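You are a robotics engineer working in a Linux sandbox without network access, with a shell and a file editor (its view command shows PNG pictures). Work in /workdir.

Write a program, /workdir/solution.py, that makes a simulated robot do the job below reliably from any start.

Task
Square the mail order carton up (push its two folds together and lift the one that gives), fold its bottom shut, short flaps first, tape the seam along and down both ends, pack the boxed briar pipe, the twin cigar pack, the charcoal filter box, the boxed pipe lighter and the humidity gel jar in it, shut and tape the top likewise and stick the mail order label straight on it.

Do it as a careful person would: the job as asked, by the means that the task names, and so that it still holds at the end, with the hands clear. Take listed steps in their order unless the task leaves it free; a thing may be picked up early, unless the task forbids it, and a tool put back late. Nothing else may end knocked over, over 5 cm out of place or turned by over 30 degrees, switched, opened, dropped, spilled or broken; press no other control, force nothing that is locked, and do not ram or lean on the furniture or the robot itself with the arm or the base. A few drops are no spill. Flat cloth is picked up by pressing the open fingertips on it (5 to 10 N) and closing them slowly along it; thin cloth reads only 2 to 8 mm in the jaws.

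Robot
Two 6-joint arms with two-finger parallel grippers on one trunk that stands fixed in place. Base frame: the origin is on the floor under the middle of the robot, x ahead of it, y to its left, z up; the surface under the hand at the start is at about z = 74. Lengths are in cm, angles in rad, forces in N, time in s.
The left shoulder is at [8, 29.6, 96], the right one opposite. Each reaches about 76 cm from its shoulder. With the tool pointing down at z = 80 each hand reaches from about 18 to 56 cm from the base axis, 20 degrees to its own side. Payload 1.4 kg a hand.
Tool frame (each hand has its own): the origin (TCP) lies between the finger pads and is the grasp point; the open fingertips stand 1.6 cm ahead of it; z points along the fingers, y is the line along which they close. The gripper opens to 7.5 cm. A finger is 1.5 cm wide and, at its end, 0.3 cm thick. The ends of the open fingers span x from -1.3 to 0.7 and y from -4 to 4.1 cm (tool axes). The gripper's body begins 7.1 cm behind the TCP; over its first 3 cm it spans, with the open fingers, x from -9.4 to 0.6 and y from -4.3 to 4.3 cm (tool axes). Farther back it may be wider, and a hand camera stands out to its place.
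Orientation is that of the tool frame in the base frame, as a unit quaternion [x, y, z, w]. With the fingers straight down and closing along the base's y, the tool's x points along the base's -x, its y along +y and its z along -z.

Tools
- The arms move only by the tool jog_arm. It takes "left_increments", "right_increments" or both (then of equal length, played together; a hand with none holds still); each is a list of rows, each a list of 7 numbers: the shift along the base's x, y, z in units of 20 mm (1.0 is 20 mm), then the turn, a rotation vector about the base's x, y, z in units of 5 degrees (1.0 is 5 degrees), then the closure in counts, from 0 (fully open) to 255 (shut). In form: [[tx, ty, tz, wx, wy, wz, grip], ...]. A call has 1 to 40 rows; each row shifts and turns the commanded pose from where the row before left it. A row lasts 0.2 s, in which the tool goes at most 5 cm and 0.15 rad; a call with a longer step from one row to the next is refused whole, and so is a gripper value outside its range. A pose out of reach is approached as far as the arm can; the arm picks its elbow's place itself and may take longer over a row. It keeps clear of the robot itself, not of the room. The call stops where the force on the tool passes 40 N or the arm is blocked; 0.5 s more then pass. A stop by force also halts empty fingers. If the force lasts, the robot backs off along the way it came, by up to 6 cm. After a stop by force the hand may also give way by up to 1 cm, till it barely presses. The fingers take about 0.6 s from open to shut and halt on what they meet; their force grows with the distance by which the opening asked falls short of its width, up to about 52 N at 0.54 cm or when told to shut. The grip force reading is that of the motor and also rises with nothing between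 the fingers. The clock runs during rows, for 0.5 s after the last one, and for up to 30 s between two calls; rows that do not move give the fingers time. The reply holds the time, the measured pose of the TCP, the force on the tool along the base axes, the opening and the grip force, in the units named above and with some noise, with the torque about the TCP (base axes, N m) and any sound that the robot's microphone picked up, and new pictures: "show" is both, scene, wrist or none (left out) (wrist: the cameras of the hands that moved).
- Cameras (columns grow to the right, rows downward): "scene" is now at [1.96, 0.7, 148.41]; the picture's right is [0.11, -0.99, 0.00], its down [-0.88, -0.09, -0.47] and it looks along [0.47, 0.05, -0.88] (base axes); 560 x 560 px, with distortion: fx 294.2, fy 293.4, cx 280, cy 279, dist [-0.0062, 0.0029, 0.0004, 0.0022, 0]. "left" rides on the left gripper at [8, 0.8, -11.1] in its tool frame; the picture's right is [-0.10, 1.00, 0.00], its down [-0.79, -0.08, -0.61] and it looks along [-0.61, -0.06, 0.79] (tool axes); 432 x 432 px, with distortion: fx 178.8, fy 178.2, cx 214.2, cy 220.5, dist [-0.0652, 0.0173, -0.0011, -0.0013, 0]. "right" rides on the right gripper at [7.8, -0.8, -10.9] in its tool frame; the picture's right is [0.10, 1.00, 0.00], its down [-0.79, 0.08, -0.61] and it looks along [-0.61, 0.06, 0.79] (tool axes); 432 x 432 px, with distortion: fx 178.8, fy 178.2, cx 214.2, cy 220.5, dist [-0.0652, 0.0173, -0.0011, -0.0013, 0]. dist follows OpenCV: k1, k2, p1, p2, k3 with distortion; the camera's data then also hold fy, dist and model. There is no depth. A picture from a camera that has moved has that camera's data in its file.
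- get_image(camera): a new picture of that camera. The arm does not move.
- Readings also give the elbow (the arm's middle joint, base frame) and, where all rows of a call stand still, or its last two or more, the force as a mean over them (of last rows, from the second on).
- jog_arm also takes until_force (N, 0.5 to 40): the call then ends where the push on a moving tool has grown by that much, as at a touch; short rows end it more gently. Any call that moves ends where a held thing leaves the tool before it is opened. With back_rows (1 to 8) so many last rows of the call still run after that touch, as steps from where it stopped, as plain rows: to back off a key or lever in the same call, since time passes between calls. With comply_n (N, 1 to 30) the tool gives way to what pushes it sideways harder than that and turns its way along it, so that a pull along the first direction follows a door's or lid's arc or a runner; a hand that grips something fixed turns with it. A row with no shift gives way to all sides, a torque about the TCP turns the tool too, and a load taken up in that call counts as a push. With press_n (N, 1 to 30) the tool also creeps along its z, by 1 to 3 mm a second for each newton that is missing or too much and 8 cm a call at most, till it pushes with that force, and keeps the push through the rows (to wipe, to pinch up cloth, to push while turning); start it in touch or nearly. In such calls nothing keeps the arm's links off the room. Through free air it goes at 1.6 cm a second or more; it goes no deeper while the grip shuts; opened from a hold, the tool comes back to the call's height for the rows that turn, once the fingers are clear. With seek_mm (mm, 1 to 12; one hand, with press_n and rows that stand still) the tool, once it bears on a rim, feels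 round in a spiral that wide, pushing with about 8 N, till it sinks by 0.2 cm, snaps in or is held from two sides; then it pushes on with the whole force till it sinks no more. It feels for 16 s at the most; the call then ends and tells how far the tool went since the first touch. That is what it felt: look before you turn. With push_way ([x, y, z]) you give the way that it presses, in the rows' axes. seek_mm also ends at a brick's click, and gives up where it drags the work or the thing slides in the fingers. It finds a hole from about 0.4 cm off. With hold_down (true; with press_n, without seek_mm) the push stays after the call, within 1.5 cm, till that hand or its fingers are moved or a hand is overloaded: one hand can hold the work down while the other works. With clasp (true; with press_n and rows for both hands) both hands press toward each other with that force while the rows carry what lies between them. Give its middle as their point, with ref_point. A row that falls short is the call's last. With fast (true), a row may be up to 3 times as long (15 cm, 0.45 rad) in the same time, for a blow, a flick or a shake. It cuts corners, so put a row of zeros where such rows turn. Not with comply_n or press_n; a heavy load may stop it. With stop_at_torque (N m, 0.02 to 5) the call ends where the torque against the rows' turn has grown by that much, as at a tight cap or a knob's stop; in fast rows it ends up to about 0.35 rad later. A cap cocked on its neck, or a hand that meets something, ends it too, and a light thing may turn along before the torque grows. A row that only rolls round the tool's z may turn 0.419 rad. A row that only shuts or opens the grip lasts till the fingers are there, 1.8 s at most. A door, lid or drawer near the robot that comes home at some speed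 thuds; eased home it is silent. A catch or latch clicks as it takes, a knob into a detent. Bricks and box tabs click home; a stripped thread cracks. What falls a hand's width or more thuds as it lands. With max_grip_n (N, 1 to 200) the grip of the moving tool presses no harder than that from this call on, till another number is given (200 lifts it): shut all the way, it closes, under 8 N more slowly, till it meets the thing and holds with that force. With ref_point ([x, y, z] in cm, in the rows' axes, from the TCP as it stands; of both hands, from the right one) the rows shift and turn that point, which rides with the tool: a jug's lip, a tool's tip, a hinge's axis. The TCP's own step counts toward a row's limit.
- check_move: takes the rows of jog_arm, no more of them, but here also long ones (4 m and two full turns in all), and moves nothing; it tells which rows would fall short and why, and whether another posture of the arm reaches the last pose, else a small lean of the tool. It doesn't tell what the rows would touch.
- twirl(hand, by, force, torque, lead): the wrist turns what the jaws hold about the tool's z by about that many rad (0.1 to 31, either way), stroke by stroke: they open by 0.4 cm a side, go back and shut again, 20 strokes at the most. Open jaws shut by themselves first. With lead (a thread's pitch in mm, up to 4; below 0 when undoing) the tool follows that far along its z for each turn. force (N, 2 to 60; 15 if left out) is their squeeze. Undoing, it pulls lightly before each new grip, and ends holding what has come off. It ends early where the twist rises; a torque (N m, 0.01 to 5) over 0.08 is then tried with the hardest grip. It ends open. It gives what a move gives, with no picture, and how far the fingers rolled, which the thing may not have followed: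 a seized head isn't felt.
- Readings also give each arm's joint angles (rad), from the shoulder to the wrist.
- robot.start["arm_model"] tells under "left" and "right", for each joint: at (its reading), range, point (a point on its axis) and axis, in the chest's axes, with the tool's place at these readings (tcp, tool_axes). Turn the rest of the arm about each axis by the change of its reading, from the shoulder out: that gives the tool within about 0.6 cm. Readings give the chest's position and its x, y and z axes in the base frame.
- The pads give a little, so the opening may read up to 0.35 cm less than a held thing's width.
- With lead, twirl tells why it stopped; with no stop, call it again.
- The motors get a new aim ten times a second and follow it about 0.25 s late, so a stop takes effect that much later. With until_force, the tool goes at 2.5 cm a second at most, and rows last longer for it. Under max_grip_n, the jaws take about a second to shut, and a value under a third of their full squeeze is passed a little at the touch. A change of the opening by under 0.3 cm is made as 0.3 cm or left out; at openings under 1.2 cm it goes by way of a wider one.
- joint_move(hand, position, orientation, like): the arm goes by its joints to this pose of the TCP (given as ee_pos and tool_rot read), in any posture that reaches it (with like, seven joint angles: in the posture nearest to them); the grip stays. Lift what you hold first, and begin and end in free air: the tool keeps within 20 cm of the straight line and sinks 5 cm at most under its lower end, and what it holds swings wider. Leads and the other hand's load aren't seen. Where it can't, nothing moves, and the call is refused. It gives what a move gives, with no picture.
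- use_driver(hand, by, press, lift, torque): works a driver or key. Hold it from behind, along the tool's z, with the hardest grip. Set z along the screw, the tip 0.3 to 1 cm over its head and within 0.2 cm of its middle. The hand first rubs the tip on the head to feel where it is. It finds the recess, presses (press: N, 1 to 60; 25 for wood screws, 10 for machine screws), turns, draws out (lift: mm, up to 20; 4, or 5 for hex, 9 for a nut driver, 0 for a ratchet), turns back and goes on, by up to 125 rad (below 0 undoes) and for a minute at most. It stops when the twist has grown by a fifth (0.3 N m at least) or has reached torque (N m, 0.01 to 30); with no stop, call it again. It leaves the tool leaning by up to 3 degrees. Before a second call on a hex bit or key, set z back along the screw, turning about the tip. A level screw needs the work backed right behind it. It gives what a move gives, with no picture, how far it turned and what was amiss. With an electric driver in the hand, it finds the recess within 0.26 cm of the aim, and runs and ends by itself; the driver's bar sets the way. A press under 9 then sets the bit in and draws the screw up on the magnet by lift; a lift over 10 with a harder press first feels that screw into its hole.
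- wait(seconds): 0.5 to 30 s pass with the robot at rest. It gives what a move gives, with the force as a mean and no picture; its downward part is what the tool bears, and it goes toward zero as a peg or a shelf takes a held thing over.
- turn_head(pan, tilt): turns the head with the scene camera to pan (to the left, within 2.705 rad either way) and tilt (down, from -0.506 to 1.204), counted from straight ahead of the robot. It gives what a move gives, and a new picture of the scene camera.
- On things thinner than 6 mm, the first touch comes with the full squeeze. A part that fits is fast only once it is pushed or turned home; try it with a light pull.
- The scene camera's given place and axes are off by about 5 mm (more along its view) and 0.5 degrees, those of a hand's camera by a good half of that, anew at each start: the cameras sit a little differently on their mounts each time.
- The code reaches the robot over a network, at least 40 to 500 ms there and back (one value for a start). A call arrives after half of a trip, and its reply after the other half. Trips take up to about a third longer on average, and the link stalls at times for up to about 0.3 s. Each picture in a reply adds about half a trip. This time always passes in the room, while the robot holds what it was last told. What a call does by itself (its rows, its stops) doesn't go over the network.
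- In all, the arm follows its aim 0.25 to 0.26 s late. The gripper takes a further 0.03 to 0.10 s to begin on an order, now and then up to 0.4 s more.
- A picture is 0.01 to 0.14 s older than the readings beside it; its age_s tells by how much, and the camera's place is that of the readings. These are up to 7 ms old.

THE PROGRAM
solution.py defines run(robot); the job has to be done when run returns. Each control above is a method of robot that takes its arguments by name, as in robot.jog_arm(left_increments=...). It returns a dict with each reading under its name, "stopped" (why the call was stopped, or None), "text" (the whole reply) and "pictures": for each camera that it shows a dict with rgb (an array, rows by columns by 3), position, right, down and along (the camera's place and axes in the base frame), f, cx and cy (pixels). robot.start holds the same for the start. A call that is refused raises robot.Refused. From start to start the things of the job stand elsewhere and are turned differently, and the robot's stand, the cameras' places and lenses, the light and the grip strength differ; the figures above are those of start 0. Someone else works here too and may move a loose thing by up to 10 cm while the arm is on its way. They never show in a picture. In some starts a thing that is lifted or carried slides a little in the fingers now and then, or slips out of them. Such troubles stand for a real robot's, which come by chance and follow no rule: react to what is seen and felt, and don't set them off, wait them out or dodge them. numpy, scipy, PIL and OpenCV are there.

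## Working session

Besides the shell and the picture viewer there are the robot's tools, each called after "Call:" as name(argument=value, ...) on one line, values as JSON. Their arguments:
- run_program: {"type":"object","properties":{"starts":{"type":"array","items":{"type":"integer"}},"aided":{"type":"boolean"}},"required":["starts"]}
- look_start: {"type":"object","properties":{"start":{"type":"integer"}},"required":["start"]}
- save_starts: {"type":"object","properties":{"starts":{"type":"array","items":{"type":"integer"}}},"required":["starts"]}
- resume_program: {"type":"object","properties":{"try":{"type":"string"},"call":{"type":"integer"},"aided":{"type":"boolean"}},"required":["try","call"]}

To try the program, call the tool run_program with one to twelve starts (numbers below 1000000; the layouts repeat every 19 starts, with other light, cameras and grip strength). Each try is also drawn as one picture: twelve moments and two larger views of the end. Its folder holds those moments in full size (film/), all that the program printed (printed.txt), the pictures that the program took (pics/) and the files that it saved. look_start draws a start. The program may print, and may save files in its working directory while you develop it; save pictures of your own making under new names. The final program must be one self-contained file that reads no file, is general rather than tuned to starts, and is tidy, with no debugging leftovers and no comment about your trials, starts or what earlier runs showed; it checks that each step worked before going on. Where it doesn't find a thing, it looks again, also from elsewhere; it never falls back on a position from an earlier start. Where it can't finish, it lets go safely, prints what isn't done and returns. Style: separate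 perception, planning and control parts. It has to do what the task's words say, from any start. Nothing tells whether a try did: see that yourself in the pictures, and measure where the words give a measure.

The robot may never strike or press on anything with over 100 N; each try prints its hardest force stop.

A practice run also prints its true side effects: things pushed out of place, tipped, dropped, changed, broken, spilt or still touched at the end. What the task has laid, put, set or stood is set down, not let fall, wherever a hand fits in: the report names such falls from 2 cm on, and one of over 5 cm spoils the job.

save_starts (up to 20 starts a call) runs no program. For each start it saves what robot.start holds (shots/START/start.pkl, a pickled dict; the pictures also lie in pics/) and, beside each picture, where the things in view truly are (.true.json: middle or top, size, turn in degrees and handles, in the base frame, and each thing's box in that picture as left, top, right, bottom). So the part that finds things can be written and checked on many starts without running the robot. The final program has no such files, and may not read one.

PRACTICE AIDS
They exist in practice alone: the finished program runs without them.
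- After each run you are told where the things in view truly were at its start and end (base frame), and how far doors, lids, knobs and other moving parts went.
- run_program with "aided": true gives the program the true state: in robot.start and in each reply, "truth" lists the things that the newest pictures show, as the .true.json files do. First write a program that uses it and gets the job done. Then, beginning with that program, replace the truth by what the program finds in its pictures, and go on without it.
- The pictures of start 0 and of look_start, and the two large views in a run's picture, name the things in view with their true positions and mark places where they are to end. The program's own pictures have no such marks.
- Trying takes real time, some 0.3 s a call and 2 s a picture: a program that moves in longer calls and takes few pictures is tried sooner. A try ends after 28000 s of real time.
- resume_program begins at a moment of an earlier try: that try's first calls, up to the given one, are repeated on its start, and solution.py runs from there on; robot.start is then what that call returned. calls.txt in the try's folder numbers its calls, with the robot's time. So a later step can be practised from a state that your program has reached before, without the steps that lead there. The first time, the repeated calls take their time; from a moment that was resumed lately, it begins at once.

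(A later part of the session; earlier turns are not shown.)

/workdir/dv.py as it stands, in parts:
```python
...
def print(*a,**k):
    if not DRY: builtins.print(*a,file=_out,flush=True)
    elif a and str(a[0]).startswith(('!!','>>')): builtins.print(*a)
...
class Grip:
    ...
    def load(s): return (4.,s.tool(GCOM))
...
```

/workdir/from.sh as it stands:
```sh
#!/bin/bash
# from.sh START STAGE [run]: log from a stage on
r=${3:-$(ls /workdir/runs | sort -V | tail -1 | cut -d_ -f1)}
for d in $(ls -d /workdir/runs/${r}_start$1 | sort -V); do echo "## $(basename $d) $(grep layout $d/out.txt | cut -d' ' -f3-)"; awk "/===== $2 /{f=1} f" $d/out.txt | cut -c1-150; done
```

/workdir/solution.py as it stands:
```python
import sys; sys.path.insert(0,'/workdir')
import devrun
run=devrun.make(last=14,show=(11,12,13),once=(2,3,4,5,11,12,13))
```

```bash
cd /workdir && cat src/15_arm.py src/40_planning.py; cat mk.sh; cat devrun.py
```

```text
# ======================================================================================
# Arm model
# ======================================================================================

LEFT, RIGHT = "left", "right"
SIDE = {LEFT: 1.0, RIGHT: -1.0}
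TIP = np.array([0.0, 0.0, 1.6])
WIDE, SHUT = 7.5, 0.0
JOINT_LOW = np.array([-2.55, -1.5, 0.42, -1.52, 0.2, -2.04])
JOINT_HIGH = np.array([3.0, 2.03, 2.9, 1.52, 2.95, 2.04])
SERVO_STIFFNESS = np.array([80.0, 80.0, 80.0, 10.0, 10.0, 10.0])


@dataclass
class Aim:
    """The tool point `ref` is at `point` and pushes there with `force` and `moment`."""
    point: np.ndarray
    axes: np.ndarray
    opening: float = SHUT
    force: np.ndarray = field(default_factory=ZERO.copy)
    ref: np.ndarray = field(default_factory=TIP.copy)
    moment: np.ndarray = field(default_factory=ZERO.copy)

    @property
    def tcp(self):
        return self.point - self.axes @ self.ref

    def but(self, **changes):
        return replace(self, **changes)

    def moved(self, shift):
        return self.but(point=self.point + shift)

    def backed(self, distance):
        return self.moved(-distance * self.axes[:, 2])

    def put(self, place):
        """The aim in the base frame, if it is told in that of a place."""
        rotation = rot_z(place.yaw)
        return self.but(point=place.at(*self.point), axes=rotation @ self.axes,
                        force=rotation @ self.force, moment=rotation @ self.moment)

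    def relaxed(self):
        return self.but(force=ZERO, moment=ZERO)

    def about(self, ref):
        """The same aim, told for another tool point."""
        shift = self.axes @ np.subtract(ref, self.ref)
        return self.but(point=self.point + shift, ref=ref, moment=self.moment - np.cross(shift / 100, self.force))

    def time_to(self, other, speed):
        turned = np.degrees(norm(to_rotvec(other.axes @ self.axes.T)))
        return max(norm(self.about(other.ref).point - other.point) / speed, turned / 33, norm(other.force - self.force) / 20)

    def toward(self, other, part):
        start = self.about(other.ref)

        def blend(name):
            return getattr(start, name) * (1 - part) + getattr(other, name) * part

        axes = from_rotvec(to_rotvec(other.axes @ start.axes.T) * part) @ start.axes
        return other.but(point=blend("point"), axes=axes, force=blend("force"), moment=blend("moment"))


@functools.lru_cache(maxsize=None)
def hand_balls(side, opening):
    """Balls (x, y, z, radius) that fill the gripper and its camera, in tool axes."""
    balls = [(8.1, 0.8 * side, -12.1, 2.0)]
    balls += [(x, 0, -12.1, 0.9) for x in (0, 1.8, 3.6, 5.4)]
    balls += [(-4.4, 0, z, 3.1) for z in (-10.5, -14, -17)]
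    balls += [(x, y, -8.1, 1.1) for x in (-8.5, -6.4, -4.4, -2.4, -0.3) for y in (-3.3, 3.3)]
    balls += [(x, y, -8.1, 1.1) for x in (-8.5, -0.3) for y in (-1.1, 1.1)]
    for z, heel in ((1.4, -1.0), (0.4, -2.0), (-0.8, -3.2), (-2.2, -4.5), (-3.9, -6.2), (-6.1, -9.4)):
        radius = min(0.15 + 0.135 * (1.6 - z), 1.1)
        for x in np.linspace(0.65 - radius, heel + radius, 2 + int(-heel / 4)):
            balls += [(x, s * (opening / 2 + radius), z, radius) for s in (-1, 1)]
    return np.array(balls)


class Arm:
    """Kinematics of one arm, whose true joint angles are its readings plus offsets."""

    LINKS = np.array([[0, 0, 0], [2, 0, 0], [0, 0, 26.4], [-6, 0, 24.5], [0, 0, 7.4], [0, 0, 0]])

    def __init__(self, hand, offsets=np.zeros(6), shift=ZERO):
        self.hand, self.side, self.offsets = hand, SIDE[hand], offsets
        self.shoulder = np.array([6.0, 30.0 * self.side, 96.0]) + shift
        self.low, self.high = JOINT_LOW + offsets, JOINT_HIGH + offsets

    def chain(self, joints):
        """TCP, tool axes, joint places and joint axes, for one posture or an array of them."""
        rotation = np.broadcast_to(np.eye(3), joints.shape[:-1] + (3, 3))
        point, points, axes = self.shoulder, [], []
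        for k, axis in enumerate((-self.side * Z, Y, Y, Y, -self.side * X, Y)):
            point = point + rotation @ self.LINKS[k]
            points.append(point)
            axes.append(rotation @ axis)
            rotation = rotation @ turn(axis, joints[..., k])
        tcp = point + rotation @ np.array([4.4, -16.63 * self.side, 0])
        return tcp, rotation @ rot_x(90 * self.side), np.stack(points, -2), np.stack(axes, -2)

    def posture(self, tcp, axes):
        """Joint angles for tool poses, and how far (rad) they are inside their ranges."""
        wrist = tcp - 4.4 * axes[..., 0] - 16.63 * axes[..., 2] - self.shoulder
        azimuth = np.arctan2(wrist[..., 1], wrist[..., 0])
        local = turn(Z, -azimuth) @ axes
        pitch = (np.arctan2(local[..., 0, 2], local[..., 2, 2]) + 1.25) % (2 * np.pi) - 1.25
        out = norm(wrist[..., :2]) - 2 - 7.4 * np.sin(pitch)
        up = wrist[..., 2] - 7.4 * np.cos(pitch)
        upper, fore = 26.4, np.hypot(6, 24.5)
        stretch = (out ** 2 + up ** 2 - upper ** 2 - fore ** 2) / (2 * upper * fore)
        bend = np.arccos(np.clip(stretch, -1, 1))
        lift = np.arctan2(out, up) - np.arctan2(fore * np.sin(bend), upper + fore * np.cos(bend))
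        elbow = bend + np.arctan2(6, 24.5)
        across = np.cos(pitch)[..., None] * local[..., 0, :] - np.sin(pitch)[..., None] * local[..., 2, :]
        joints = np.stack([-self.side * azimuth, lift, elbow, pitch - lift - elbow,
                           np.arccos(np.clip(-self.side * local[..., 1, 2], -1, 1)),
                           self.side * np.arctan2(across[..., 1], across[..., 0])], -1)
        return joints, self.margin(joints) - np.maximum(np.abs(stretch) - 1, 0)

    def margin(self, joints):
        return np.minimum(joints - self.low, self.high - joints).min(-1)

    def strain(self, joints, point, force, moment=ZERO):
        """How far (rad) the joints have to be told beyond their places to give a push."""
        _, _, points, axes = self.chain(joints)
        torques = np.cross((point[..., None, :] - points) / 100, force[..., None, :]) + moment[..., None, :]
        return (torques * axes).sum(-1) / SERVO_STIFFNESS

    def reach(self, aim):
        """Joint angles for an aim; at a joint's end the tool leans, but keeps its point."""
        joints, _ = self.posture(aim.tcp, aim.axes)
        strain = self.strain(joints, aim.point, aim.force, aim.moment)
        low, high = self.low - np.minimum(strain, 0), self.high - np.maximum(strain, 0)
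        if np.all((joints >= low) & (joints <= high)):
            return joints
        for _ in range(6):
            joints = np.clip(joints, low, high)
            tcp, tool, points, axes = self.chain(joints)
            point = tcp + tool @ aim.ref
            miss = np.r_[aim.point - point, 1.5 * to_rotvec(aim.axes @ tool.T)]
            slopes = np.vstack([np.cross(axes, point - points).T, 1.5 * axes.T])
            bounds = np.maximum(low - joints, -0.25), np.minimum(high - joints, 0.25)
            joints = joints + lsq_linear(slopes, miss, bounds, method="bvls").x
        return joints

    def balls(self, joints, opening, cargo=()):
        """Centres and radii of balls that fill the arm, the hand and its cargo."""
        tcp, tool, points, axes = self.chain(joints)
        hand = np.vstack([hand_balls(self.side, round(opening, 1)), np.reshape(cargo, (-1, 4))])
        shoulder, elbow, pitch, wrist = (points[..., k, :] for k in (1, 2, 3, 4))
        links = [(wrist + self.side * k * axes[..., 4, :], 3.4) for k in (0, 3.5, 6.5)] + [(pitch, 4.2)]
        links += [(elbow + k * (pitch - elbow), 3.9) for k in (0, 0.2, 0.4, 0.6, 0.8)]
        links += [(shoulder + k * (elbow - shoulder), 4.3) for k in (0.5, 0.75)]
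        centres = [np.stack([link[0] for link in links], -2), tcp[..., None, :] + hand[:, :3] @ tool.swapaxes(-1, -2)]
        return np.concatenate(centres, -2), np.r_[[link[1] for link in links], hand[:, 3]]


# ======================================================================================
# Planning: routes, styles and places
# ======================================================================================

DOABLE, HOPELESS = 2.0, 12.0


def shortfall(value, wanted):
    """0 where there is as much as wanted, 1 where there is none, and growing fast below that."""
    return np.maximum(1 - value / wanted, 0) ** 2


def ball_gaps(centres, other):
    return (cdist(centres.reshape(-1, 3), other[0]) - other[1]).min(-1).reshape(centres.shape[:-1])


def plan_route(arm, start, goal, opening, cargo, obstacles, other):
    """Postures that lead from start to goal clear of everything, or None."""
    def room(joints):
        centres, radii = arm.balls(joints, opening, cargo)
        return (np.min([gaps(centres, obstacles), centres[..., 2] - TABLE_Z, ball_gaps(centres, other) - 1], 0) - radii).min(-1)

    ends = np.array([start, goal])
    end_room = room(ends)

    def free(joints):
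        away = np.abs(joints[:, None] - ends).max(-1)
        return room(joints) > np.minimum((end_room + 3 * away).min(-1) - 0.4, 1.8)

    def passable(first, second):
        return free(np.linspace(first, second, int(np.abs(second - first).max() / 0.04) + 2)).all()

    if passable(start, goal):
        return [goal]
    chance = np.random.default_rng(0)
    seeds = start + np.clip(chance.uniform(-0.4, 1.4, (260, 1)), 0, 1) * (goal - start)
    seeds += chance.normal(0, (0.3, 0.3, 0.3, 0.5, 0.4, 0.5), (260, 6)) * chance.uniform(0.1, 1.3, (260, 1))
    seeds[:, 1] -= chance.uniform(0, 0.4, 260)
    tcps, axes, _, _ = arm.chain(ends)
    escapes = [arm.reach(Aim(tcp + up * Z - back * tool[:, 2], tool, ref=ZERO))
               for tcp, tool in zip(tcps, axes) for up, back in ((4, 0), (9, 0), (0, 5), (6, 6), (14, 4))]
    nodes = np.clip(np.vstack([escapes, seeds]), arm.low + 0.03, arm.high - 0.03)
    nodes = np.vstack([ends, nodes[free(nodes)][:90]])
    lengths = cdist(nodes, nodes, "minkowski", p=2, w=(6, 6, 4, 1, 1, 0.7)) ** 1.15
    for _ in range(300):
        distances, before = dijkstra(lengths, indices=1, return_predecessors=True)
        if np.isinf(distances[0]):
            break
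        path = [0]
        while path[-1] != 1:
            path.append(before[path[-1]])
        blocked = [(i, j) for i, j in zip(path, path[1:]) if not passable(nodes[i], nodes[j])]
        if not blocked:
            return list(nodes[path[1:]])
        for i, j in blocked:
            lengths[i, j] = lengths[j, i] = 0
    return None


class Way(dict):
    """A gesture's aims by part, in one style and at one place."""

    def __init__(self, parts, style, place):
        super().__init__({part: [aim.put(place) for aim in aims] for part, aims in parts.items()})
        self.parts, self.style, self.place = parts, style, place

    def at(self, place):
        return Way(self.parts, self.style, place)

    def gliding(self, part, place):
        """The last aim of a part, as it rides with the thing to another place."""
        return [self.parts[part][-1].put(self.place.toward(place, share)) for share in np.linspace(0, 1, 5)]


class Gesture:
    """What one hand does to a thing, told in the thing's frame, in each of several styles.

    build(**style) gives the gesture's parts as {name: [aims]}. Of the values that a
    choice may take, the earlier ones are preferred.
    """

    def __init__(self, hand, build, cargo=(), **choices):
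        self.hand, self.cargo = hand, cargo
        self.styles = [dict(zip(choices, values)) for values in itertools.product(*choices.values())]
        self.costs = np.array([0.03 * sum(ranks) for ranks in itertools.product(*(range(len(c)) for c in choices.values()))])
        self.ways = [build(**style) for style in self.styles]
        self.rated = list(self.ways[0])

    def only(self, *parts, costs=None):
        """The gesture as rated by some of its parts, or with other costs for its styles."""
        other = copy.copy(self)
        other.rated, other.costs = parts or self.rated, self.costs if costs is None else costs
        return other

    def in_style(self, style):
        return self.only(costs=np.where(np.arange(len(self.ways)) == style, 0, np.inf))

    def table(self, name, styles):
        return np.array([[getattr(aim, name) for part in self.rated for aim in self.ways[k][part]] for k in styles])

    def postures(self, arm, places, styles):
        """Joint angles and the cost of reaching them, by place and style."""
        turns = rot_z(np.array([place.yaw for place in places]))[:, None, None]
        origins = np.array([(place.x, place.y, place.z) for place in places])[:, None, None]
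        tcps = (turns @ self.table("tcp", styles)[..., None])[..., 0] + origins
        joints, margins = arm.posture(tcps, turns @ self.table("axes", styles))
        slack = 0.43 * (joints[..., 2] - 0.24) ** 2
        return joints, shortfall(np.minimum(margins, slack).min(-1) + 0.05, 0.22)

    def rate(self, arm, place, obstacles=(), handled=(), other=None):
        """The cost of each style. The fingers may touch the table and what is handled, which yields once pushed."""
        styles = np.flatnonzero(np.isfinite(self.costs))
        joints, reach = (values[0] for values in self.postures(arm, [place], styles))
        best = np.argsort(reach + self.costs[styles])[:120]
        styles, joints, costs = styles[best], joints[best], np.full(len(self.ways), np.inf)
        centres, radii = arm.balls(joints, self.table("opening", styles[:1]).max(), self.cargo)
        points, = place.put([self.table("point", styles)])
        near = np.minimum(gaps(centres, handled), centres[..., 2] - TABLE_Z) - radii
        near[norm(centres - points[:, :, None]) < 3.5 + self.table("opening", styles[:1]).max() / 4] = 9
        near[np.cumsum(norm(self.table("force", styles)), 1) > 0] = 9
        costs[styles] = (self.costs[styles] + reach[best] + shortfall(near.min((1, 2)) + 0.6, 1.6)
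                         + shortfall((gaps(centres, obstacles) - radii).min((1, 2)), 2.0))
        if other is not None:
            costs[styles] += shortfall((ball_gaps(centres, other) - radii).min((1, 2)) + 0.5, 3.0)
        return costs

    def swept(self, arm, place, style):
        """Centres and radii of the balls of all rated postures."""
        centres, radii = arm.balls(self.postures(arm, [place], [style])[0][0, 0], SHUT, self.cargo)
        return centres.reshape(-1, 3), np.tile(radii, len(centres))

    def way(self, style, place):
        return Way(self.ways[style], style, place)


def spots_around(xs, ys, yaws):
    return [Place(*spot) for spot in itertools.product(xs, ys, yaws)]


def choose_place(spots, costs, demands, arms, obstacles, extra=None):
    """The spot, and its cost, at which the demanded gestures are done best.

    Each demand is a gesture and the offset of its frame from the spot; extra(spot) is a further cost.
    """
    likely = np.argsort(costs)[:700]
    rough = costs[likely]
    for gesture, offset in demands:
        styles = np.argsort(gesture.costs)[:24]
        reach = gesture.postures(arms[gesture.hand], [spots[k].sub(*offset) for k in likely], styles)[1]
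        rough = rough + (reach + gesture.costs[styles]).min(1)
    best = np.inf, likely[0]
    for rank in np.argsort(rough)[:160]:
        k = likely[rank]
        if rough[rank] < best[0] - 0.03:
            rates = [gesture.rate(arms[gesture.hand], spots[k].sub(*offset), obstacles).min() for gesture, offset in demands]
            best = min(best, (costs[k] + sum(rates) + (extra(spots[k]) if extra else 0), k))
    return spots[best[1]], best[0]


def footing(world, spots, boxes, obstacles, room=2.5, support=None):
    """The cost of standing something on each spot: it needs the table under it and room round it."""
    def everywhere(points):
        return points @ rot_z(np.array([spot.yaw for spot in spots])).swapaxes(1, 2) + [[(s.x, s.y, s.z)] for s in spots]

    points = filled(boxes, 4.0)
    feet = np.vstack(boxes) if support is None else support
    return (3 * shortfall(world.room_on_table(everywhere(feet)).min(1) + 1, 3.0)
            + 3 * shortfall(gaps(everywhere(points), obstacles).min(1), room))


#!/bin/bash
printf "import sys; sys.path.insert(0,'/workdir')\nimport devrun\nrun=devrun.make($1)\n" > /workdir/solution.py
"""dev wrapper: logs calls, checkpoints stages"""
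import lib,traceback,time,os
from lib import *
SH={'left wall':'W','right wall':'W','left bottom flap':'lb','right bottom flap':'rb','front bottom flap':'nb','back bottom flap':'fb','left top flap':'lt','right top flap':'rt','back top flap':'nt','front top flap':'ft'}
TN={**NAMES,GUN:'red tape gun',FEEDER:'label'}
v=lambda a:'('+','.join('%.1f'%x for x in a)+')'
def where():
    S=traceback.extract_stack(); a=[f for f in S if '80_job' in f.filename and f.name!='push_against_hold'][-1:]+[f for f in S if '70_sk' in f.filename][-1:]
    return '/'.join(f'{f.name[:10]}{f.lineno}' for f in a)
class Proxy:
    def __init__(s,robot,show): s.r=robot; s.start=robot.start; s.Refused=robot.Refused; s.n=0; s.out=open('out.txt','w',buffering=1); s.T=tru(robot.start); s.ang={}; s.show=show; s.log=[]; s.stage=0
    def say(s,*a): print(s.n,*a,file=s.out)
    def __getattr__(s,name):
        def call(**k):
            w=where()
            if name=='jog_arm' and s.stage in s.show and not any(x in w for x in('/go','get_r')): k['show']='scene'
            rep=getattr(s.r,name)(**k); s.n+=1; T=tru(rep); s.T=T; s.log.append((s.n,w,{**{a:b for a,b in rep.items() if a not in('pictures','text')},'cams':list(rep.get('pictures') or ())}))
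            rep.pop('truth',0); return rep
        return call
    def angles(s):
        o=''
        for n,k in SH.items():
            if n in s.T and abs(s.T[n]['now']-s.ang.get(k,0))>2.5: s.ang[k]=s.T[n]['now']; o+=f' {k}{s.ang[k]:.0f}'
        return o
def carton_err(c,T):
    M=np.array([b.mean(0) for b in c.solids[::3]]); E=[M[norm(M-t['centre']).argmin()]-t['centre'] for n,t in T.items() if n.endswith('wall') or n=='carton']
    return v(np.mean(E,0))+'%.1f'%norm(np.array(E)).max() if E else '?'
def make(last=99,show=(),resume=None,hook=None,once=()):
    def run(robot):
        P=Proxy(robot,show); states=[]; take=Body.take
        def take2(b,rep):
            was={h:(H.aim,H.wanted.copy(),H.readings,H.width) for h,H in b.hands.items()}
            try: return take(b,rep)
            finally:
                o=''
                for h,H in b.hands.items():
                    a,_,q,wd=was[h]
                    if np.abs(q-H.readings).max()>.01 or abs(wd-H.width)>.1: o+=f' {h[0].upper()}{v(H.pose().point-a.point)}'+(f'w{H.width:.2f}' if abs(wd-H.width)>.1 else '')
                w=where(); ang=P.angles(); hd=(rep.get('heard') or '').replace('rip, ','r')
                if '/go' not in w and 'get_r' not in w or ang or hd or rep['stopped']: P.say(w+o+ang,hd,rep['stopped'] or '')
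        Body.take=take2
        def state(): return pickle.dumps({**{k:x for k,x in job.__dict__.items() if k not in('body','layout')},'hands':job.body.hands})
        fc=World.follow_carton
        def fc2(w,views,*a,**k):
            states.append((P.n,'carton',len(views),a,state())); e=carton_err(w.carton,P.T); r=fc(w,views,*a,**k); c=w.carton
            P.say('  SEE',int(r),v(c.place),'s%.0f'%c.shear,np.int32(c.upper),'err',e,'>',carton_err(c,P.T)); return r
        World.follow_carton=fc2
        def err(w,n):
            if TN.get(n) not in P.T or n not in w.places: return 0,''
            t=P.T[TN[n]]; p=w.places[n]; e=[p.x-t['centre'][0],p.y-t['centre'][1],0 if n==JAR else wrap(p.yaw-t['yaw'],90)]; return max(abs(e[0]),abs(e[1]),abs(e[2])/7),n[:3]+v(e)
        cf=World.confirm
        def cf2(w,views,n):
            states.append((P.n,'confirm',len(views),(n,),state())); r=cf(w,views,n); P.say('  CONFIRM',n,int(r),v(w.places[n]),err(w,n)[1]); return r
        World.confirm=cf2
        sv=World.survey
        def sv2(w,sc,names):
            states.append((P.n,'survey',1,(list(names),),state())); r=sv(w,sc,names); bad=[e for m,e in(err(w,n) for n in names) if m>.5]
            if r or bad and w.errors['scene'].any(): P.say('  SURVEY missing',r,*bad)
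            return r
        World.survey=sv2
        ch=Worker.choose
        def ch2(j,g,p,*a):
            c=j.rate(g,p,*a); P.say('  plan',where().split('/')[0],g.hand[0],'%.1f'%c.min(),*g.styles[c.argmin()].values()); return ch(j,g,p,*a)
        Worker.choose=ch2
        lib.print=lambda *a:P.say('PRINT',*a)
        first=0
        if resume:
            first=resume[1]; n,d,hands=pickle.load(open(glob.glob(f'/workdir/runs/{resume[0]}/ck{first}_*.pkl')[0],'rb')); P.n=n
            job=Job.__new__(Job); job.__dict__.update(d); b=job.body=Body.__new__(Body); b.robot,b.hands,b.left,b.right,b.heard=P,hands,hands[LEFT],hands[RIGHT],''
        else: job=Job(P)
        try:
            if hook: hook(job,P)
            for k,(name,step) in list(enumerate(job.steps()))[first:last+2]:
                pickle.dump((P.n,{a:b for a,b in job.__dict__.items() if a!='body'},job.body.hands),open(f'ck{k}_{P.n}.pkl','wb'))
                if k>last: break
                P.stage=k; P.say('=====',k,name); job.attempt(step) if k not in once else step()
                if k==1: L=job.layout; P.say('layout',*(v(p) for p in(L.opening,L.setting[BOTTOM],L.folding[BOTTOM],L.taping[BOTTOM],L.lying,L.setting[TOP],L.folding[TOP],L.taping[TOP])))
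            P.say('END ok')
        except Trouble as e: P.say('END TROUBLE',e); P.get_image(camera='scene'); P.say(P.angles())
        except Exception: P.say('END ERROR',traceback.format_exc()[-900:])
        pickle.dump((P.log,states),open('log.pkl','wb'))
    return run
```

```bash
cd /workdir && ls runs | tail -8; for s in 9 13 14 0; do echo == $s; tail -2 runs/062_start$s/calls.txt | cut -c1-900; done
```

```text
061_start7
061_start9
062_start0
062_start11
062_start13
062_start14
062_start7
062_start9
== 9
181 413.4 s jog_arm
182 413.6 s get_image
== 13
143 327.6 s jog_arm
144 327.7 s get_image
== 14
160 400.9 s jog_arm
161 401.3 s get_image
== 0
354 824.1 s jog_arm
355 824.4 s get_image
```

```bash
cd /workdir && ./from.sh 9 4 062 | cut -c1-200; ./from.sh 13 4 062 | tail -12 | cut -c1-200;  ./from.sh 0 11 062 | cut -c1-200; cat src/50_layout.py
```

```text
## 062_start9 (38.0,10.0,0.0) (34.0,-12.0,5.0) (34.0,-14.0,10.0) (36.0,-12.0,45.0) (40.0,-4.0,30.0) (34.0,0.0,15.0) (42.0,-12.0,15.0) (44.0,-10.0,45.0)
139 ===== 4 tape the bottom
140   plan tape201 r 0.0 30
143   CONFIRM tape gun 1 (32.1,-46.9,3.0) tap(0.1,0.1,1.0)
144 tape201/pick129 R(-0.1,-0.1,-0.1)  
145 tape201/pick130 R(0.1,0.2,-0.2)  
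146 tape201/pick131 R(0.1,0.1,-0.2)w2.18  
147 tape201/pick136 R(0.1,0.0,-0.1)  
149 tape201/put149 R(-0.0,-0.1,0.1)  
150 tape201/put150  
151 tape201/put151 R(-0.1,0.2,-0.1)  
152 tape201/put153  
153 tape201/put154 R(-0.3,0.3,-0.4)w6.51  
154 tape201/put155 R(0.2,-0.1,-0.0)  
154   plan tape203 r 0.0 10
157   CONFIRM tape gun 1 (30.0,-48.5,10.6) tap(0.2,-0.0,1.6)
158 tape203/pick129 R(-0.1,-0.2,-0.2)  
159 tape203/pick130  
160 tape203/pick131 R(-0.1,-0.1,-0.2)w2.18  
161 tape203/pick136 R(-0.0,-0.1,-0.2)  
161   plan tape204 l 1.2 20 0
163   SEE 1 (35.9,-13.1,43.0) s88 [35 84 46 86] err (-0.2,0.1,0.1)0.3 > (-0.2,0.1,0.1)0.3
164 tape205 L(-0.1,0.0,-0.3)  
165 tape207 L(0.7,-0.2,-0.0) nb54 fb52  
166 tape207 L(0.2,0.4,-1.9) nb83 fb80  
167 tape207 L(0.3,-0.4,-0.6) nb90 fb84  
168 tape207 L(-0.1,-0.7,-0.2)  
168   plan tape212 r 0.0
171   SEE 1 (32.7,-12.9,36.3) s87 [90 90 89 90] err (2.6,-0.3,0.1)3.7 > (-0.2,0.2,0.1)0.3
171   plan tape212 r 0.0
172 tape212/go79 R(0.2,-0.2,0.0) nt4  
173   SEE 1 (32.8,-12.9,36.2) s87 [90 90 89 90] err (-0.2,0.2,0.1)0.3 > (-0.1,0.2,0.1)0.3
174 tape214 R(-0.2,0.0,-0.0)  
175 tape216 L(-0.2,-0.4,-0.3) R(-1.2,0.8,-0.4) rrip 
176 tape216 R(-0.2,-0.2,0.1)  
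177 tape216 R(-0.7,-0.3,-0.5) fb90 rrrip 
178 tape217 L(-0.3,0.4,-0.8)  
179   SEE 1 (32.6,-12.6,36.4) s87 [90 90 89 90] err (0.1,-0.1,0.1)0.3 > (-0.1,0.2,0.1)0.4
180 tape221 R(-0.2,-0.2,-0.6) rrrrip 
181 tape221 R(1.6,-2.7,3.1)  
181 END TROUBLE a pose was out of reach
182 
132   plan tape212 r 0.0
135   SEE 1 (37.6,-8.2,48.7) s87 [90 90 89 90] err (1.0,-0.7,0.1)1.7 > (-0.3,0.1,0.1)0.4
136 tape214 R(-0.1,-0.1,-0.4)  
137 tape216 R(-0.8,0.4,-0.5) rip 
138 tape216 R(0.1,-0.0,-0.1)  
139 tape216 R(-0.5,0.1,-0.4) fb90 rrip 
140 tape217 L(-0.1,0.0,-0.4) nt5  
141   SEE 1 (37.6,-8.2,48.3) s87 [90 90 89 90] err (-0.2,0.1,0.1)0.4 > (-0.2,0.2,0.1)0.5
142 tape221 R(-0.1,0.1,-0.5) rrrrip 
143 tape221 R(0.7,-0.8,3.2)  
143 END TROUBLE a pose was out of reach
144 
## 062_start0 (42.0,0.0,-5.0) (34.0,-12.0,0.0) (34.0,-12.0,15.0) (40.0,-8.0,55.0) (40.0,-4.0,30.0) (34.0,-2.0,15.0) (38.0,-14.0,10.0) (44.0,-14.0,45.0)
299 ===== 11 fold the top shut
299   plan fold_top131 r 0.0 20 -35
301   SEE 1 (33.4,-2.8,14.4) s92 [ 1  1 -1 -1] err (-0.1,-0.1,0.0)0.2 > (-0.1,-0.1,0.0)0.2
302 fold_top132 R(0.0,-0.1,0.2)  
303 fold_top133 R(0.2,-0.0,0.2)w0.27  
303   plan fold_flap158 l 0.0 8 0
305   SEE 1 (33.1,-2.9,14.4) s92 [ 0  1 -1 -1] err (0.1,-0.0,0.0)0.2 > (-0.2,-0.1,0.0)0.2
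306 fold_flap159 L(-0.1,0.1,-0.0)  
307 fold_flap162 L(0.2,-0.7,0.4) lt5  
308 fold_flap162 L(-0.3,0.5,-0.4) lt15  
309 fold_flap162 L(-0.6,1.3,-0.8) lt30  
310 fold_flap162 L(1.3,1.5,-0.3)w0.00 lt51  
311 fold_flap162 L(1.5,1.0,0.2) lt82  
312 fold_flap162 L(1.3,0.7,0.2) lt101  
313 fold_flap162 L(-0.0,0.2,-0.1) lt122  
314 fold_flap168 L(-0.1,-0.0,-0.1) lt64  
315 glide122 R(-1.4,0.5,0.6) ft1  
316   SEE 1 (35.1,-12.6,10.2) s89 [-3 -3 -7 58] err (2.1,-1.5,-0.7)2.9 > (-0.9,0.0,-0.7)1.8
316   plan pinch_near172 l 0.2 -70
318   SEE 1 (35.1,-12.6,10.0) s89 [-3 -3 -8 58] err (-0.9,0.0,-0.6)1.8 > (-0.8,-0.0,-0.6)1.7
319 pinch_near173 L(-0.1,0.1,-0.2)  
320 pinch_near174 L(0.4,-0.0,0.2)w0.29 R(-1.8,0.7,0.6)  
321 release115 R(-0.4,0.2,0.3)w3.97  
322 release116 R(-0.2,0.1,-0.3)  
322   plan fold_flap158 r 0.0 8 -15
324   SEE 1 (35.3,-12.7,8.9) s90 [-3 -2  0 58] err (-0.2,-0.2,-0.6)1.3 > (-0.0,-0.3,-0.6)1.3
325 fold_flap159 R(0.1,-0.1,0.3)  
326 fold_flap162 R(-0.2,0.5,0.3) rt6  
327 fold_flap162 R(0.3,-0.1,0.1) rt20  
328 fold_flap162 R(0.3,-0.3,-0.0) rt36  
329 fold_flap162 R(0.1,-0.4,-0.0) rt57  
330 fold_flap162 R(0.1,-0.4,-0.1) rt85  
331 fold_flap162 R(0.2,-0.6,-0.1) rt102  
332 fold_flap162 R(0.2,-0.4,1.1) rt107  
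333 fold_flap168 R(-0.1,-0.1,0.0) rt56  
333   plan fold_long_179 r 0.0 -10
335   SEE 1 (35.2,-12.7,9.8) s91 [-2 58 -1 58] err (0.1,-0.2,-0.7)1.2 > (-0.0,-0.2,-0.7)1.1
336 fold_long_180 R(-0.8,-0.3,-0.7) lt105 rt98  
337 fold_long_181 L(-0.9,0.4,-0.7) lt98 nt56  
338 fold_long_183 R(-0.1,0.0,-0.0) lt86 rt89  
339 fold_long_184 L(-0.9,0.4,-0.4) nt73  
339   plan fold_flap158 r 0.0 0 -5
341   SEE 1 (35.2,-12.5,9.6) s92 [71 86  0 86] err (-0.2,-0.2,-0.0)0.4 > (-0.2,-0.0,-0.0)0.3
342 fold_flap159 R(-0.0,-0.0,0.3)  
343 fold_flap162 R(-0.7,-0.3,-0.7) ft18  
344 fold_flap162 R(-1.6,-0.6,-1.7) ft42  
345 fold_flap162 R(-1.5,-0.7,-1.3) lt89 ft60  
346 fold_flap162 R(-1.8,-0.8,-1.2) ft76  
347 fold_flap162 L(-0.6,0.4,-0.6) R(-1.0,-0.7,0.1) ft78  
348 fold_flap162 L(-0.6,0.5,-0.7) R(-0.2,-0.5,0.6) nt78 ft89  
349 fold_flap168 L(-0.7,0.4,-0.5) R(-0.1,-0.1,-0.2) nt74 ft45  
351 fold_long_189 L(-0.5,0.1,-0.5) nt42  
352 glide122 L(-0.9,-0.3,-0.2)  
353 release115 L(-0.6,-0.2,-0.3)w3.08  
354 release116 L(0.7,-0.9,-0.1)  
354 END TROUBLE a pose was out of reach
355 
# ======================================================================================
# Planning: the layout of the work
# ======================================================================================

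BOTTOM, TOP = "bottom", "top"
CLOSED = (90, 90, 90, 90)
OPENED_SHEAR = 58
DEEPEST_FOLD = {BOTTOM: 140, TOP: 110}
ORIGIN = Place(0, 0, 0, 0)
BLOCK = corners((-WIDTH / 2, WIDTH / 2), (-LENGTH / 2, LENGTH / 2), (0, WALL + FLAP))
LYING_BLOCK = corners((-WALL / 2 - FLAP, WALL / 2), (-LENGTH / 2, LENGTH / 2), (0, WIDTH))


def standing(place, end):
    """The square carton that stands with the given end up and open."""
    return Carton(place, lower=CLOSED if end == TOP else (0, 0, 0, 0))


@functools.lru_cache(maxsize=None)
def slot_grasp(name):
    """The left hand's grasps, each at the cost of fitting the hand into the carton at the good's slot."""
    gesture, carton = grasp(LEFT, name), standing(ORIGIN, TOP)
    balls, rooms = hand_balls(SIDE[LEFT], SHAPES[name].size[1] + 1), []
    for style in range(len(gesture.ways)):
        aims = gesture.way(style, ORIGIN.sub(*SLOTS[name]))["set"]
        rooms.append((gaps(np.array([aim.tcp + balls[:, :3] @ aim.axes.T for aim in aims]), carton.solids) - balls[:, 3]).min())
    return gesture.only(costs=gesture.costs + shortfall(np.array(rooms) + 0.3, 1.0))


def packing_grasp(name, arm, carton):
    """The grasps with which a good can be set into its slot, and for each how the good is turned there."""
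    gesture, slot = grasp(LEFT, name), carton.place.sub(*SLOTS[name])
    turns = np.unique([style["yaw"] for style in gesture.styles])
    costs = np.array([gesture.only("set").rate(arm, slot.sub(yaw=yaw), [PLATE], carton.solids) for yaw in turns])
    return gesture.only("enter", costs=costs.min(0)), turns[costs.argmin(0)]


def flap_lift(carton):
    """The gesture that stands the lying carton up, its frame, and that frame's offset from the new place."""
    back, height = carton.height - WALL / 2, WIDTH * sind(carton.shear) + 1.5 * BOARD
    return lift_flap(back, height), carton.place.sub(left=-WIDTH * cosd(carton.shear)), WIDTH / 2 + 0.2 - back - height


def press_for_taping(arms, rim):
    """The left hand's hold on the long flaps, at the cost of staying clear of the tape gun's run."""
    press, run = press_long_flaps(), run_tape(gun_grip())
    for part, meanwhile in (("press", ("enter", "first wall", "first half")), ("back", ("second half", "second wall", "cut", "leave"))):
        other = run.only(*meanwhile).swept(arms[RIGHT], rim, 0)
        press = press.only("enter", costs=press.only(part).rate(arms[LEFT], rim, other=other))
    return press


class Layout:
    """Where the carton is opened, set up, folded, taped and laid down, and the room that this takes."""

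    def __init__(self, world, arms):
        self.world, self.arms = world, arms
        self.setting, self.folding, self.taping, self.busy = {}, {}, {}, []
        for end in (BOTTOM, TOP):
            rim = (0, 0, 0, standing(ORIGIN, end).height)
            gestures = [hold_far_flap().only("rest"), pinch_near_flap(), fold_short_flap(RIGHT, DEEPEST_FOLD[end]),
                        bridge_short_flaps(), draw_far_flap()]
            self.folding[end] = self.reserve(BLOCK, range(0, 31, 5), [(gesture, rim) for gesture in gestures])
            demands = [(hold_far_flap(), rim), (fold_short_flap(LEFT, DEEPEST_FOLD[end]), rim)]
            demands += [(slot_grasp(name).only("set"), slot) for name, slot in SLOTS.items() if end == TOP]
            self.setting[end] = self.reserve(BLOCK, range(-30, 31, 5), demands, near=self.folding[end])
            demands = [(gesture, rim) for gesture in (pinch_near_flap().only("rest", "leave"), press_long_flaps(), run_tape(gun_grip()))]
            demands += {BOTTOM: [(tongs(hand).only("enter"), ()) for hand in SIDE],
                        TOP: [(carry_label().only("lay", "rub"), np.add(rim, LABEL_SPOT))]}[end]
            self.taping[end] = self.reserve(BLOCK, range(35, 66, 5), demands,
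                                            lambda spot: press_for_taping(arms, spot.sub(*rim)).costs.min())
        lift = flap_lift(Carton(ORIGIN, lying=True, lower=CLOSED))[0]
        demands = [(tongs(hand).only("lower"), ()) for hand in SIDE] + [(lift, ())]
        self.lying = self.reserve(LYING_BLOCK, range(-10, 41, 10), demands, near=self.taping[BOTTOM].toward(self.setting[TOP], 0.5))
        self.opening = self.reserve_for_opening(world.places[FLAT])

    def reserve(self, block, yaws, demands, extra=None, support=None, near=None):
        spots, obstacles = spots_around(np.arange(34, 52, 2), np.arange(-24, 13, 2), yaws), self.world.obstacles(but=(FLAT, *GOODS))
        costs = footing(self.world, spots, [block], obstacles, support=support)
        for name in GOODS:
            costs += [0.15 * (gaps(self.world.places[name].at(), spot.put([block])) < 6) for spot in spots]
        if near:
            costs += [norm(spot.at() - near.at()) / 60 + abs(spot.yaw - near.yaw) / 200 for spot in spots]
        place, _ = choose_place(spots, costs, demands, self.arms, obstacles, extra)
        self.keep_clear(place.put([block]), [(gesture, place.sub(*offset)) for gesture, offset in demands])
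        return place

    def reserve_for_opening(self, flat):
        lying = Carton(ORIGIN, lying=True, shear=OPENED_SHEAR)
        lift, start, ahead = flap_lift(lying)
        demands = [(push_fold(hand).only("carry", "crack", "open", "leave"), ()) for hand in SIDE] + [(lift, tuple(start))]
        sheet, back = SHAPES[FLAT].bounds, lying.height - WALL / 2
        place = self.reserve(*sheet, range(-30, 21, 5), demands, support=corners((-6, back), (-12, 12), (0,)), near=flat)
        edge = corners((back - 6, back), (-LENGTH / 2, LENGTH), (3, 5))
        sweep = [place.sub(*start).toward(self.setting[BOTTOM].sub(ahead), part).put([edge])[0] for part in np.linspace(0.2, 1, 5)]
        self.keep_clear(sweep + flat.toward(place, 0.5).put(sheet) + self.setting[BOTTOM].sub(left=5).put([BLOCK]),
                        [(push_fold(hand).only("enter", "land"), flat.toward(place, part)) for hand in SIDE for part in (0, 0.5)])
        return place

    def keep_clear(self, boxes, gestures):
        points = filled(boxes, 2.5)
        self.busy.append(np.c_[points, np.full(len(points), 1.0)])
        for gesture, place in gestures:
            arm = self.arms[gesture.hand]
            style = gesture.rate(arm, place, self.world.obstacles(but=(FLAT, *GOODS))).argmin()
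            self.busy.append(np.c_[gesture.swept(arm, place, style)])

    def hindrance(self, name, spots):
        """How much a good is in the way of the work on each spot."""
        balls = np.vstack(self.busy)
        balls = balls[balls[:, 2] - balls[:, 3] < TABLE_Z + 7]
        return np.array([shortfall((gaps(balls[:, :3], spot.put(SHAPES[name].bounds)) - balls[:, 3]).min(), 3.0) for spot in spots])

    def grasp_for_packing(self, name):
        return packing_grasp(name, self.arms[LEFT], standing(self.setting[TOP], TOP))[0]

    def lies_well(self, name):
        """Whether a good is out of the way and can be packed from where it lies."""
        place, gesture = self.world.places[name], self.grasp_for_packing(name)
        obstacles = self.world.obstacles(but=(FLAT, name)) + self.setting[TOP].put([BLOCK])
        return (self.hindrance(name, [place])[0] < 0.4
                and gesture.rate(self.arms[LEFT], place, obstacles).min() < gesture.costs.min() + 0.7)

    def plan_shift(self, name, gesture, spots, costs, next_gesture):
        """A spot to which the gesture can carry a thing, and at which the next gesture is done well."""
        arm, obstacles = self.arms[gesture.hand], self.world.obstacles(but=(name,), carton=True)
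        taken = gesture.only(costs=gesture.rate(arm, self.world.places[name], obstacles))
        if taken.costs.min() > DOABLE:
            return None
        if spots[0].z > TABLE_Z:
            obstacles = self.world.obstacles(but=(name, FLAT))
        costs = costs + footing(self.world, spots, SHAPES[name].bounds, obstacles, room=3.5)
        spot, cost = choose_place(spots, costs, [(taken, ()), (next_gesture, ())], self.arms, obstacles)
        if cost > taken.costs.min() + next_gesture.costs.min() + DOABLE:
            return None
        return gesture.only(costs=gesture.rate(arm, spot, obstacles)), spot

    def plan_staging(self, name):
        """Puts a good aside with the left hand, or else with the right one within the left one's reach."""
        yaws = (0,) if name == JAR else range(-90, 90, 30)
        spots = spots_around(range(24, 62, 3), range(9, 58, 3), yaws)
        spots = [spot for spot in spots if self.world.room_on_table(spot.at()) > 4]
        away = [norm(spot.at() - self.world.places[name].at()) / 300 for spot in spots]
        plan = self.plan_shift(name, grasp(LEFT, name, level=False).only("enter"), spots,
                               3 * self.hindrance(name, spots) + away, self.grasp_for_packing(name))
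        if plan or FLAT not in self.world.places:
            return plan
        spots = [self.world.places[FLAT].sub(*spot, up=0.9) for spot in spots_around(range(-4, 9, 3), range(-10, 9, 3), yaws)]
        return self.plan_shift(name, grasp(RIGHT, name, level=False).only("enter"), spots, 0, grasp(LEFT, name).only("enter"))

    def plan_rake(self, name):
        """The gesture that draws a good nearer, and its frame."""
        place, plans = self.world.places[name], []
        for hand, turned in itertools.product(SIDE, range(-45, 46, 15)):
            toward = replace(place, yaw=heading(place.at() - self.arms[hand].shoulder) + turned)
            length, width, height = SHAPES[name].size
            askew = 0 if name == JAR else toward.yaw - place.yaw
            gesture = rake(hand, 0.5 / max(abs(cosd(askew)) / length, abs(sind(askew)) / width), height)
            cost = gesture.rate(self.arms[hand], toward, self.world.obstacles(but=(name,), carton=True)).min()
            drawn = [Place(*(toward.at(-way)[:2]), place.yaw) for way in (2, 4)]
            cost += 0.1 * footing(self.world, drawn, SHAPES[name].bounds, self.world.obstacles(but=(name,)), room=1).sum()
            plans.append((cost + 0.5 * abs(cosd(askew)) + 0.3 * (hand == RIGHT), gesture, toward))
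        return min(plans, key=lambda plan: plan[0])[1:]

    def plan_gun_turn(self):
        """Turns the gun so that the hand can take it as it has to for taping."""
        gun = self.world.places[GUN]
        spots = spots_around(gun.x + np.arange(-12, 7, 2), gun.y + np.arange(-10, 9, 2), gun.yaw + np.arange(0, 91, 6))
        away = np.array([norm(spot.at() - gun.at()) / 60 + (spot.yaw - gun.yaw) / 300 for spot in spots])
        return self.plan_shift(GUN, take_gun(False), spots, away + self.hindrance(GUN, spots), take_gun(True))
```

```bash
cd /workdir && export OMP_NUM_THREADS=1 && cat > t3.py <<'E'
import pickle,numpy as np
for s,c in((9,181),(13,143),(14,160),(0,354)):
    L,_=pickle.load(open(f'runs/062_start{s}/log.pkl','rb'))
    for n,w,r in L:
        if n in(c-1,c) and 'left_joint angles' in r: print(s,n,w,np.array(r['left_joint angles'])[[0,1,3,4,5,6]],np.array(r['right_joint angles'])[[0,1,3,4,5,6]],r['right_ee_pos'],r['left_ee_pos'])
S=pickle.load(open('shots/0/start.pkl','rb'))
print([j['range'] for j in S['arm_model']['right']['joints']] if 'joints' in S['arm_model']['right'] else S['arm_model']['right'])
E
python3 t3.py; grep -rh "out of reach" runs/0[0-5]*/out.txt runs/0[0-5]*/printed.txt 2>/dev/null | cut -c1-500 | head -8
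```

```text
9 180 tape221 [0.567 0.792 1.112 1.075 0.939 1.255] [ 1.684 -0.047  2.091 -0.182  2.683 -0.595] [17.79, 7.85, 109.51] [39.0, -6.64, 93.84]
9 181 tape221 [0.567 0.792 1.112 1.075 0.939 1.255] [ 1.691 -0.021  2.077 -0.187  2.697 -0.614] [17.54, 8.26, 109.23] [39.0, -6.64, 93.84]
13 142 tape221 [0.476 0.707 1.255 1.011 1.025 1.37 ] [ 1.634 -0.103  2.166 -0.349  2.468 -0.791] [18.52, 9.3, 110.74] [41.66, -2.23, 93.03]
13 143 tape221 [0.476 0.707 1.255 1.011 1.025 1.37 ] [ 1.698 -0.019  2.119 -0.37   2.527 -0.824] [16.34, 10.98, 109.96] [41.65, -2.24, 93.03]
14 159 tape221 [0.351 0.939 0.885 1.138 0.862 1.044] [ 1.391  0.175  1.904 -0.246  2.436 -0.726] [28.47, 12.12, 108.03] [47.75, 0.09, 93.59]
14 160 tape221 [0.351 0.939 0.885 1.138 0.862 1.044] [ 1.401  0.187  1.901 -0.258  2.447 -0.742] [28.15, 12.46, 107.9] [47.75, 0.09, 93.59]
0 353 release115 [ 0.876  0.436  2.414 -0.988  1.436  0.677] [-0.948 -0.606  1.929  0.88   1.396 -0.164] [22.95, -49.83, 111.89] [32.59, -9.64, 88.1]
0 354 release116 [ 0.88   0.326  2.616 -1.086  1.45   0.684] [-0.948 -0.606  1.929  0.88   1.396 -0.164] [22.95, -49.83, 111.89] [29.66, -6.03, 88.22]
{'at': [0.72484, 0.20176, 0.0, 1.5317, 1.40551, 1.57149, 0.71942], 'range': [[-2.58309, 3.01942], [-1.53589, 2.05949], [0.0, 0.0], [0.03491, 3.05433], [-1.53589, 1.53589], [0.03491, 3.10669], [-2.05949, 2.05949]], 'point': [[6.0, -30.0, -4.09], [7.5, -28.67, 0.0], [7.5, -28.67, 0.0], [11.46, -25.17, 25.86], [30.28, -8.49, 27.82], [33.26, -5.86, 20.43], [30.31, -8.48, 16.89]], 'axis': [[0.0, 0.0, 1.0], [-0.663, 0.7486, 0.0], [0.0, 0.0, 0.0], [-0.663, 0.7486, 0.0], [-0.663, 0.7486, 0.0], [-0.7486, -0.663, -0.0026], [0.0024, 0.0012, -1.0]], 'slides': [False, False, False, False, False, False, False], 'tcp': [25.94, -8.48, 3.78], 'tool_axes':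 [[-1.0, -0.0053, -0.0024], [-0.0053, 1.0, 0.0012], [0.0024, 0.0012, -1.0]]}
STOP  right hand out of reach, approached as far as the arm can: row 1 (row 1: joint 6 at its end (1 is at the shoulder); short by 1.7 cm and 0.0 rad)
#10          t=24.5 r pos [ 38.03  -7.52 100.53] err [0. 0. 0.] rerr [0. 0. 0.] F [ 1.5 -0.3 -4.3] w 2.18 53.5 right hand out of reach, approached as far as the arm can: r
STOP  right hand out of reach, approached as far as the arm can: row 2 (row 2: joint 6 at its end (1 is at the shoulder); short by 1.2 cm and 0.017 rad)
#11          t=25.7 r pos [ 37.95  -6.78 100.7 ] err [0. 0. 0.] rerr [0. 0. 0.] F [ 1.2 -1.1 -2.9] w 2.18 52.7 right hand out of reach, approached as far as the arm can: r
STOP  right hand out of reach, approached as far as the arm can: row 3 (row 3: joint 6 at its end (1 is at the shoulder); short by 1.1 cm and 0.017 rad)
#13          t=27.3 r pos [37.3  -5.56 99.88] err [0. 0. 0.] rerr [0. 0. 0.] F [-0.6 -0.9 -2.3] w 2.18 52.7 right hand out of reach, approached as far as the arm can: r
STOP  right hand out of reach, approached as far as the arm can: row 4 (row 4: joint 6 at its end (1 is at the shoulder); short by 0.8 cm and 0.017 rad)
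#16          t=30.9 r pos [36.28 -4.62 98.9 ] err [0. 0. 0.] rerr [0. 0. 0.] F [ 0.6 -0.3 -3.7] w 2.18 53.2 right hand out of reach, approached as far as the arm can: r
```

```bash
cd /workdir && cat > solution.py <<'E'
def run(robot):
    print(robot.start['text'][:900])
E
```

```text
(no output)
```

Call:
resume_program(try="062_start14", call=160)

```text
start 14: the program ran to its end; ended at 401 s after 0 calls; force stops 0; side effects: wc carton back is still touched; wc carton back bottom is still touched; wc gun is still touched; picture: runs/063_start14/film.png
truly, at the start (base frame, cm): mail order carton middle [47.5, 2.0, 74.2], turned -93.0 degrees; boxed briar pipe middle [68.4, 19.7, 75.9], turned -28.0 degrees; mail order carton inside top [43.1, 2.2, 82.8], turned -93.0 degrees; twin cigar pack middle [59.0, 34.3, 75.3], turned 73.0 degrees; charcoal filter box middle [49.0, 43.2, 75.7], turned -147.0 degrees; boxed pipe lighter middle [45.7, 21.8, 75.4], turned -101.0 degrees; humidity gel jar middle [34.9, 23.8, 75.9], turned 72.0 degrees; mail order label middle [62.4, -35.5, 81.5], turned -93.0 degrees; mail order carton front bottom flap middle [38.2, 2.5, 74.2], turned to 0.0 degrees (shut 90.0, open 0.0); mail order carton back bottom flap middle [37.2, -14.5, 75.2], turned to 0.0 degrees (shut 90.0, open 0.0); mail order carton left bottom flap middle [38.8, 6.5, 74.9], turned to 0.0 degrees (shut 90.0, open 0.0); mail order carton back wall middle [46.6, -15.0, 75.2], turned to 178.0 degrees (shut 90.0, open 0.0); mail order carton left wall middle [47.8, 6.0, 74.9], turned to 2.0 degrees (shut 90.0, open 0.0); mail order carton front top flap middle [56.9, 1.4, 74.2], turned to 0.0 degrees (shut 90.0, open 0.0); mail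 order carton back top flap middle [55.9, -15.5, 75.2], turned to 0.0 degrees (shut 90.0, open 0.0); mail order carton left top flap middle [56.7, 5.4, 74.9], turned to 0.0 degrees (shut 90.0, open 0.0)
truly, at the end (base frame, cm): mail order carton middle [34.9, -12.4, 87.6], turned -52.0 degrees; boxed briar pipe middle [68.4, 19.7, 75.9], turned -28.0 degrees; mail order carton inside top [41.7, -7.1, 92.1], turned -52.0 degrees; twin cigar pack middle [59.0, 34.3, 75.3], turned 73.0 degrees; charcoal filter box middle [49.0, 43.2, 75.7], turned -147.0 degrees; boxed pipe lighter middle [45.0, 29.9, 75.4], turned -150.0 degrees; humidity gel jar middle [34.9, 23.8, 75.9], turned 72.0 degrees; mail order label middle [62.4, -35.5, 81.5], turned -93.0 degrees; mail order carton back bottom flap middle [45.3, -4.6, 92.7], turned to 89.9 degrees (shut 90.0, open 0.0); mail order carton back wall middle [48.7, -1.9, 87.6], turned to 90.8 degrees (shut 90.0, open 0.0); red tape gun middle [29.5, 7.8, 106.6], turned -51.0 degrees; mail order carton left bottom flap middle [36.6, -0.6, 92.3], turned to 90.0 degrees (shut 90.0, open 0.0); mail order carton front bottom flap middle [38.3, -9.8, 92.7], turned to 90.3 degrees (shut 90.0, open 0.0); mail order carton left wall middle [34.0, 2.8, 87.6], turned to 89.2 degrees (shut 90.0, open 0.0); mail order carton back top flap middle [48.5, -2.1, 78.3], turned to 2.8 degrees (shut 90.0, open 0.0); mail order carton left top flap middle [33.9, 2.9, 78.7], turned to -1.2 degrees (shut 90.0, open 0.0)
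truly, parts that move: mail order carton front bottom flap turns from 90 (shut) to 0 (open) degrees: 0 at the start, -0.4 to 90.3 on the way, 90.3 at the end; mail order carton back bottom flap turns from 90 (shut) to 0 (open) degrees: 0 at the start, -6.8 to 90.3 on the way, 89.9 at the end; mail order carton left bottom flap turns from 90 (shut) to 0 (open) degrees: 0 at the start, 0 to 133 on the way, 90 at the end; mail order carton back wall turns from 90 (shut) to 0 (open) degrees: 178 at the start, 68.5 to 178 on the way, 90.8 at the end; mail order carton left wall turns from 90 (shut) to 0 (open) degrees: 2 at the start, 2 to 111.5 on the way, 89.2 at the end; mail order carton front top flap turns from 90 (shut) to 0 (open) degrees: 0 at the start, -0.9 to 3.1 on the way, -0.7 at the end; mail order carton back top flap turns from 90 (shut) to 0 (open) degrees: 0 at the start, -1.7 to 3 on the way, 2.8 at the end; mail order carton left top flap turns from 90 (shut) to 0 (open) degrees: 0 at the start, -1.3 to 3.7 on the way, -1.2 at the end
clock: 400.9
left_ee_pos: [47.73, 0.1, 93.59]
left_tool_rot: [-0.288, 0.889, -0.319, -0.157]
left_force: [-0.1, -0.3, 19.6]
left_moment: [-0.05, -0.06, 0.0]
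left_grip_width: 0.0
left_grip_force: 43.2
left_joint angles: [0.351, 0.939, 0.0, 0.885, 1.138, 0.862, 1.044]
left_elbow: [27.88, 22.01, 111.62]
right_ee_pos: [28.15, 12.44, 107.9]
right_tool_rot: [-0.506, 0.571, -0.139, 0.632]
right_force: [-0.6, -4.7, -0.2]
right_moment: [-0.4, -0.38, -0.01]
right_grip_width: 2.17
right_grip_force: 56.8
right_joint angles: [1.401, 0.187, 0.0, 1.901, -0.258, 2.447, -0.742]
right_elbow: [7.19, -23.21, 121.89]
right hand out of reach, approached as far as the arm can: row 2 (row 2: the arm would meet the other arm; short by 1.0 cm and 0.035 rad)
right joints allow a turn about the tool's z of: [0.175, 0.0]
chest position: [-0.04, 0.01, 96.01]
chest axes: [[1.0, 0.0, 0.0003], [0.0, 1.0, 0.0], [-0.0003,
```

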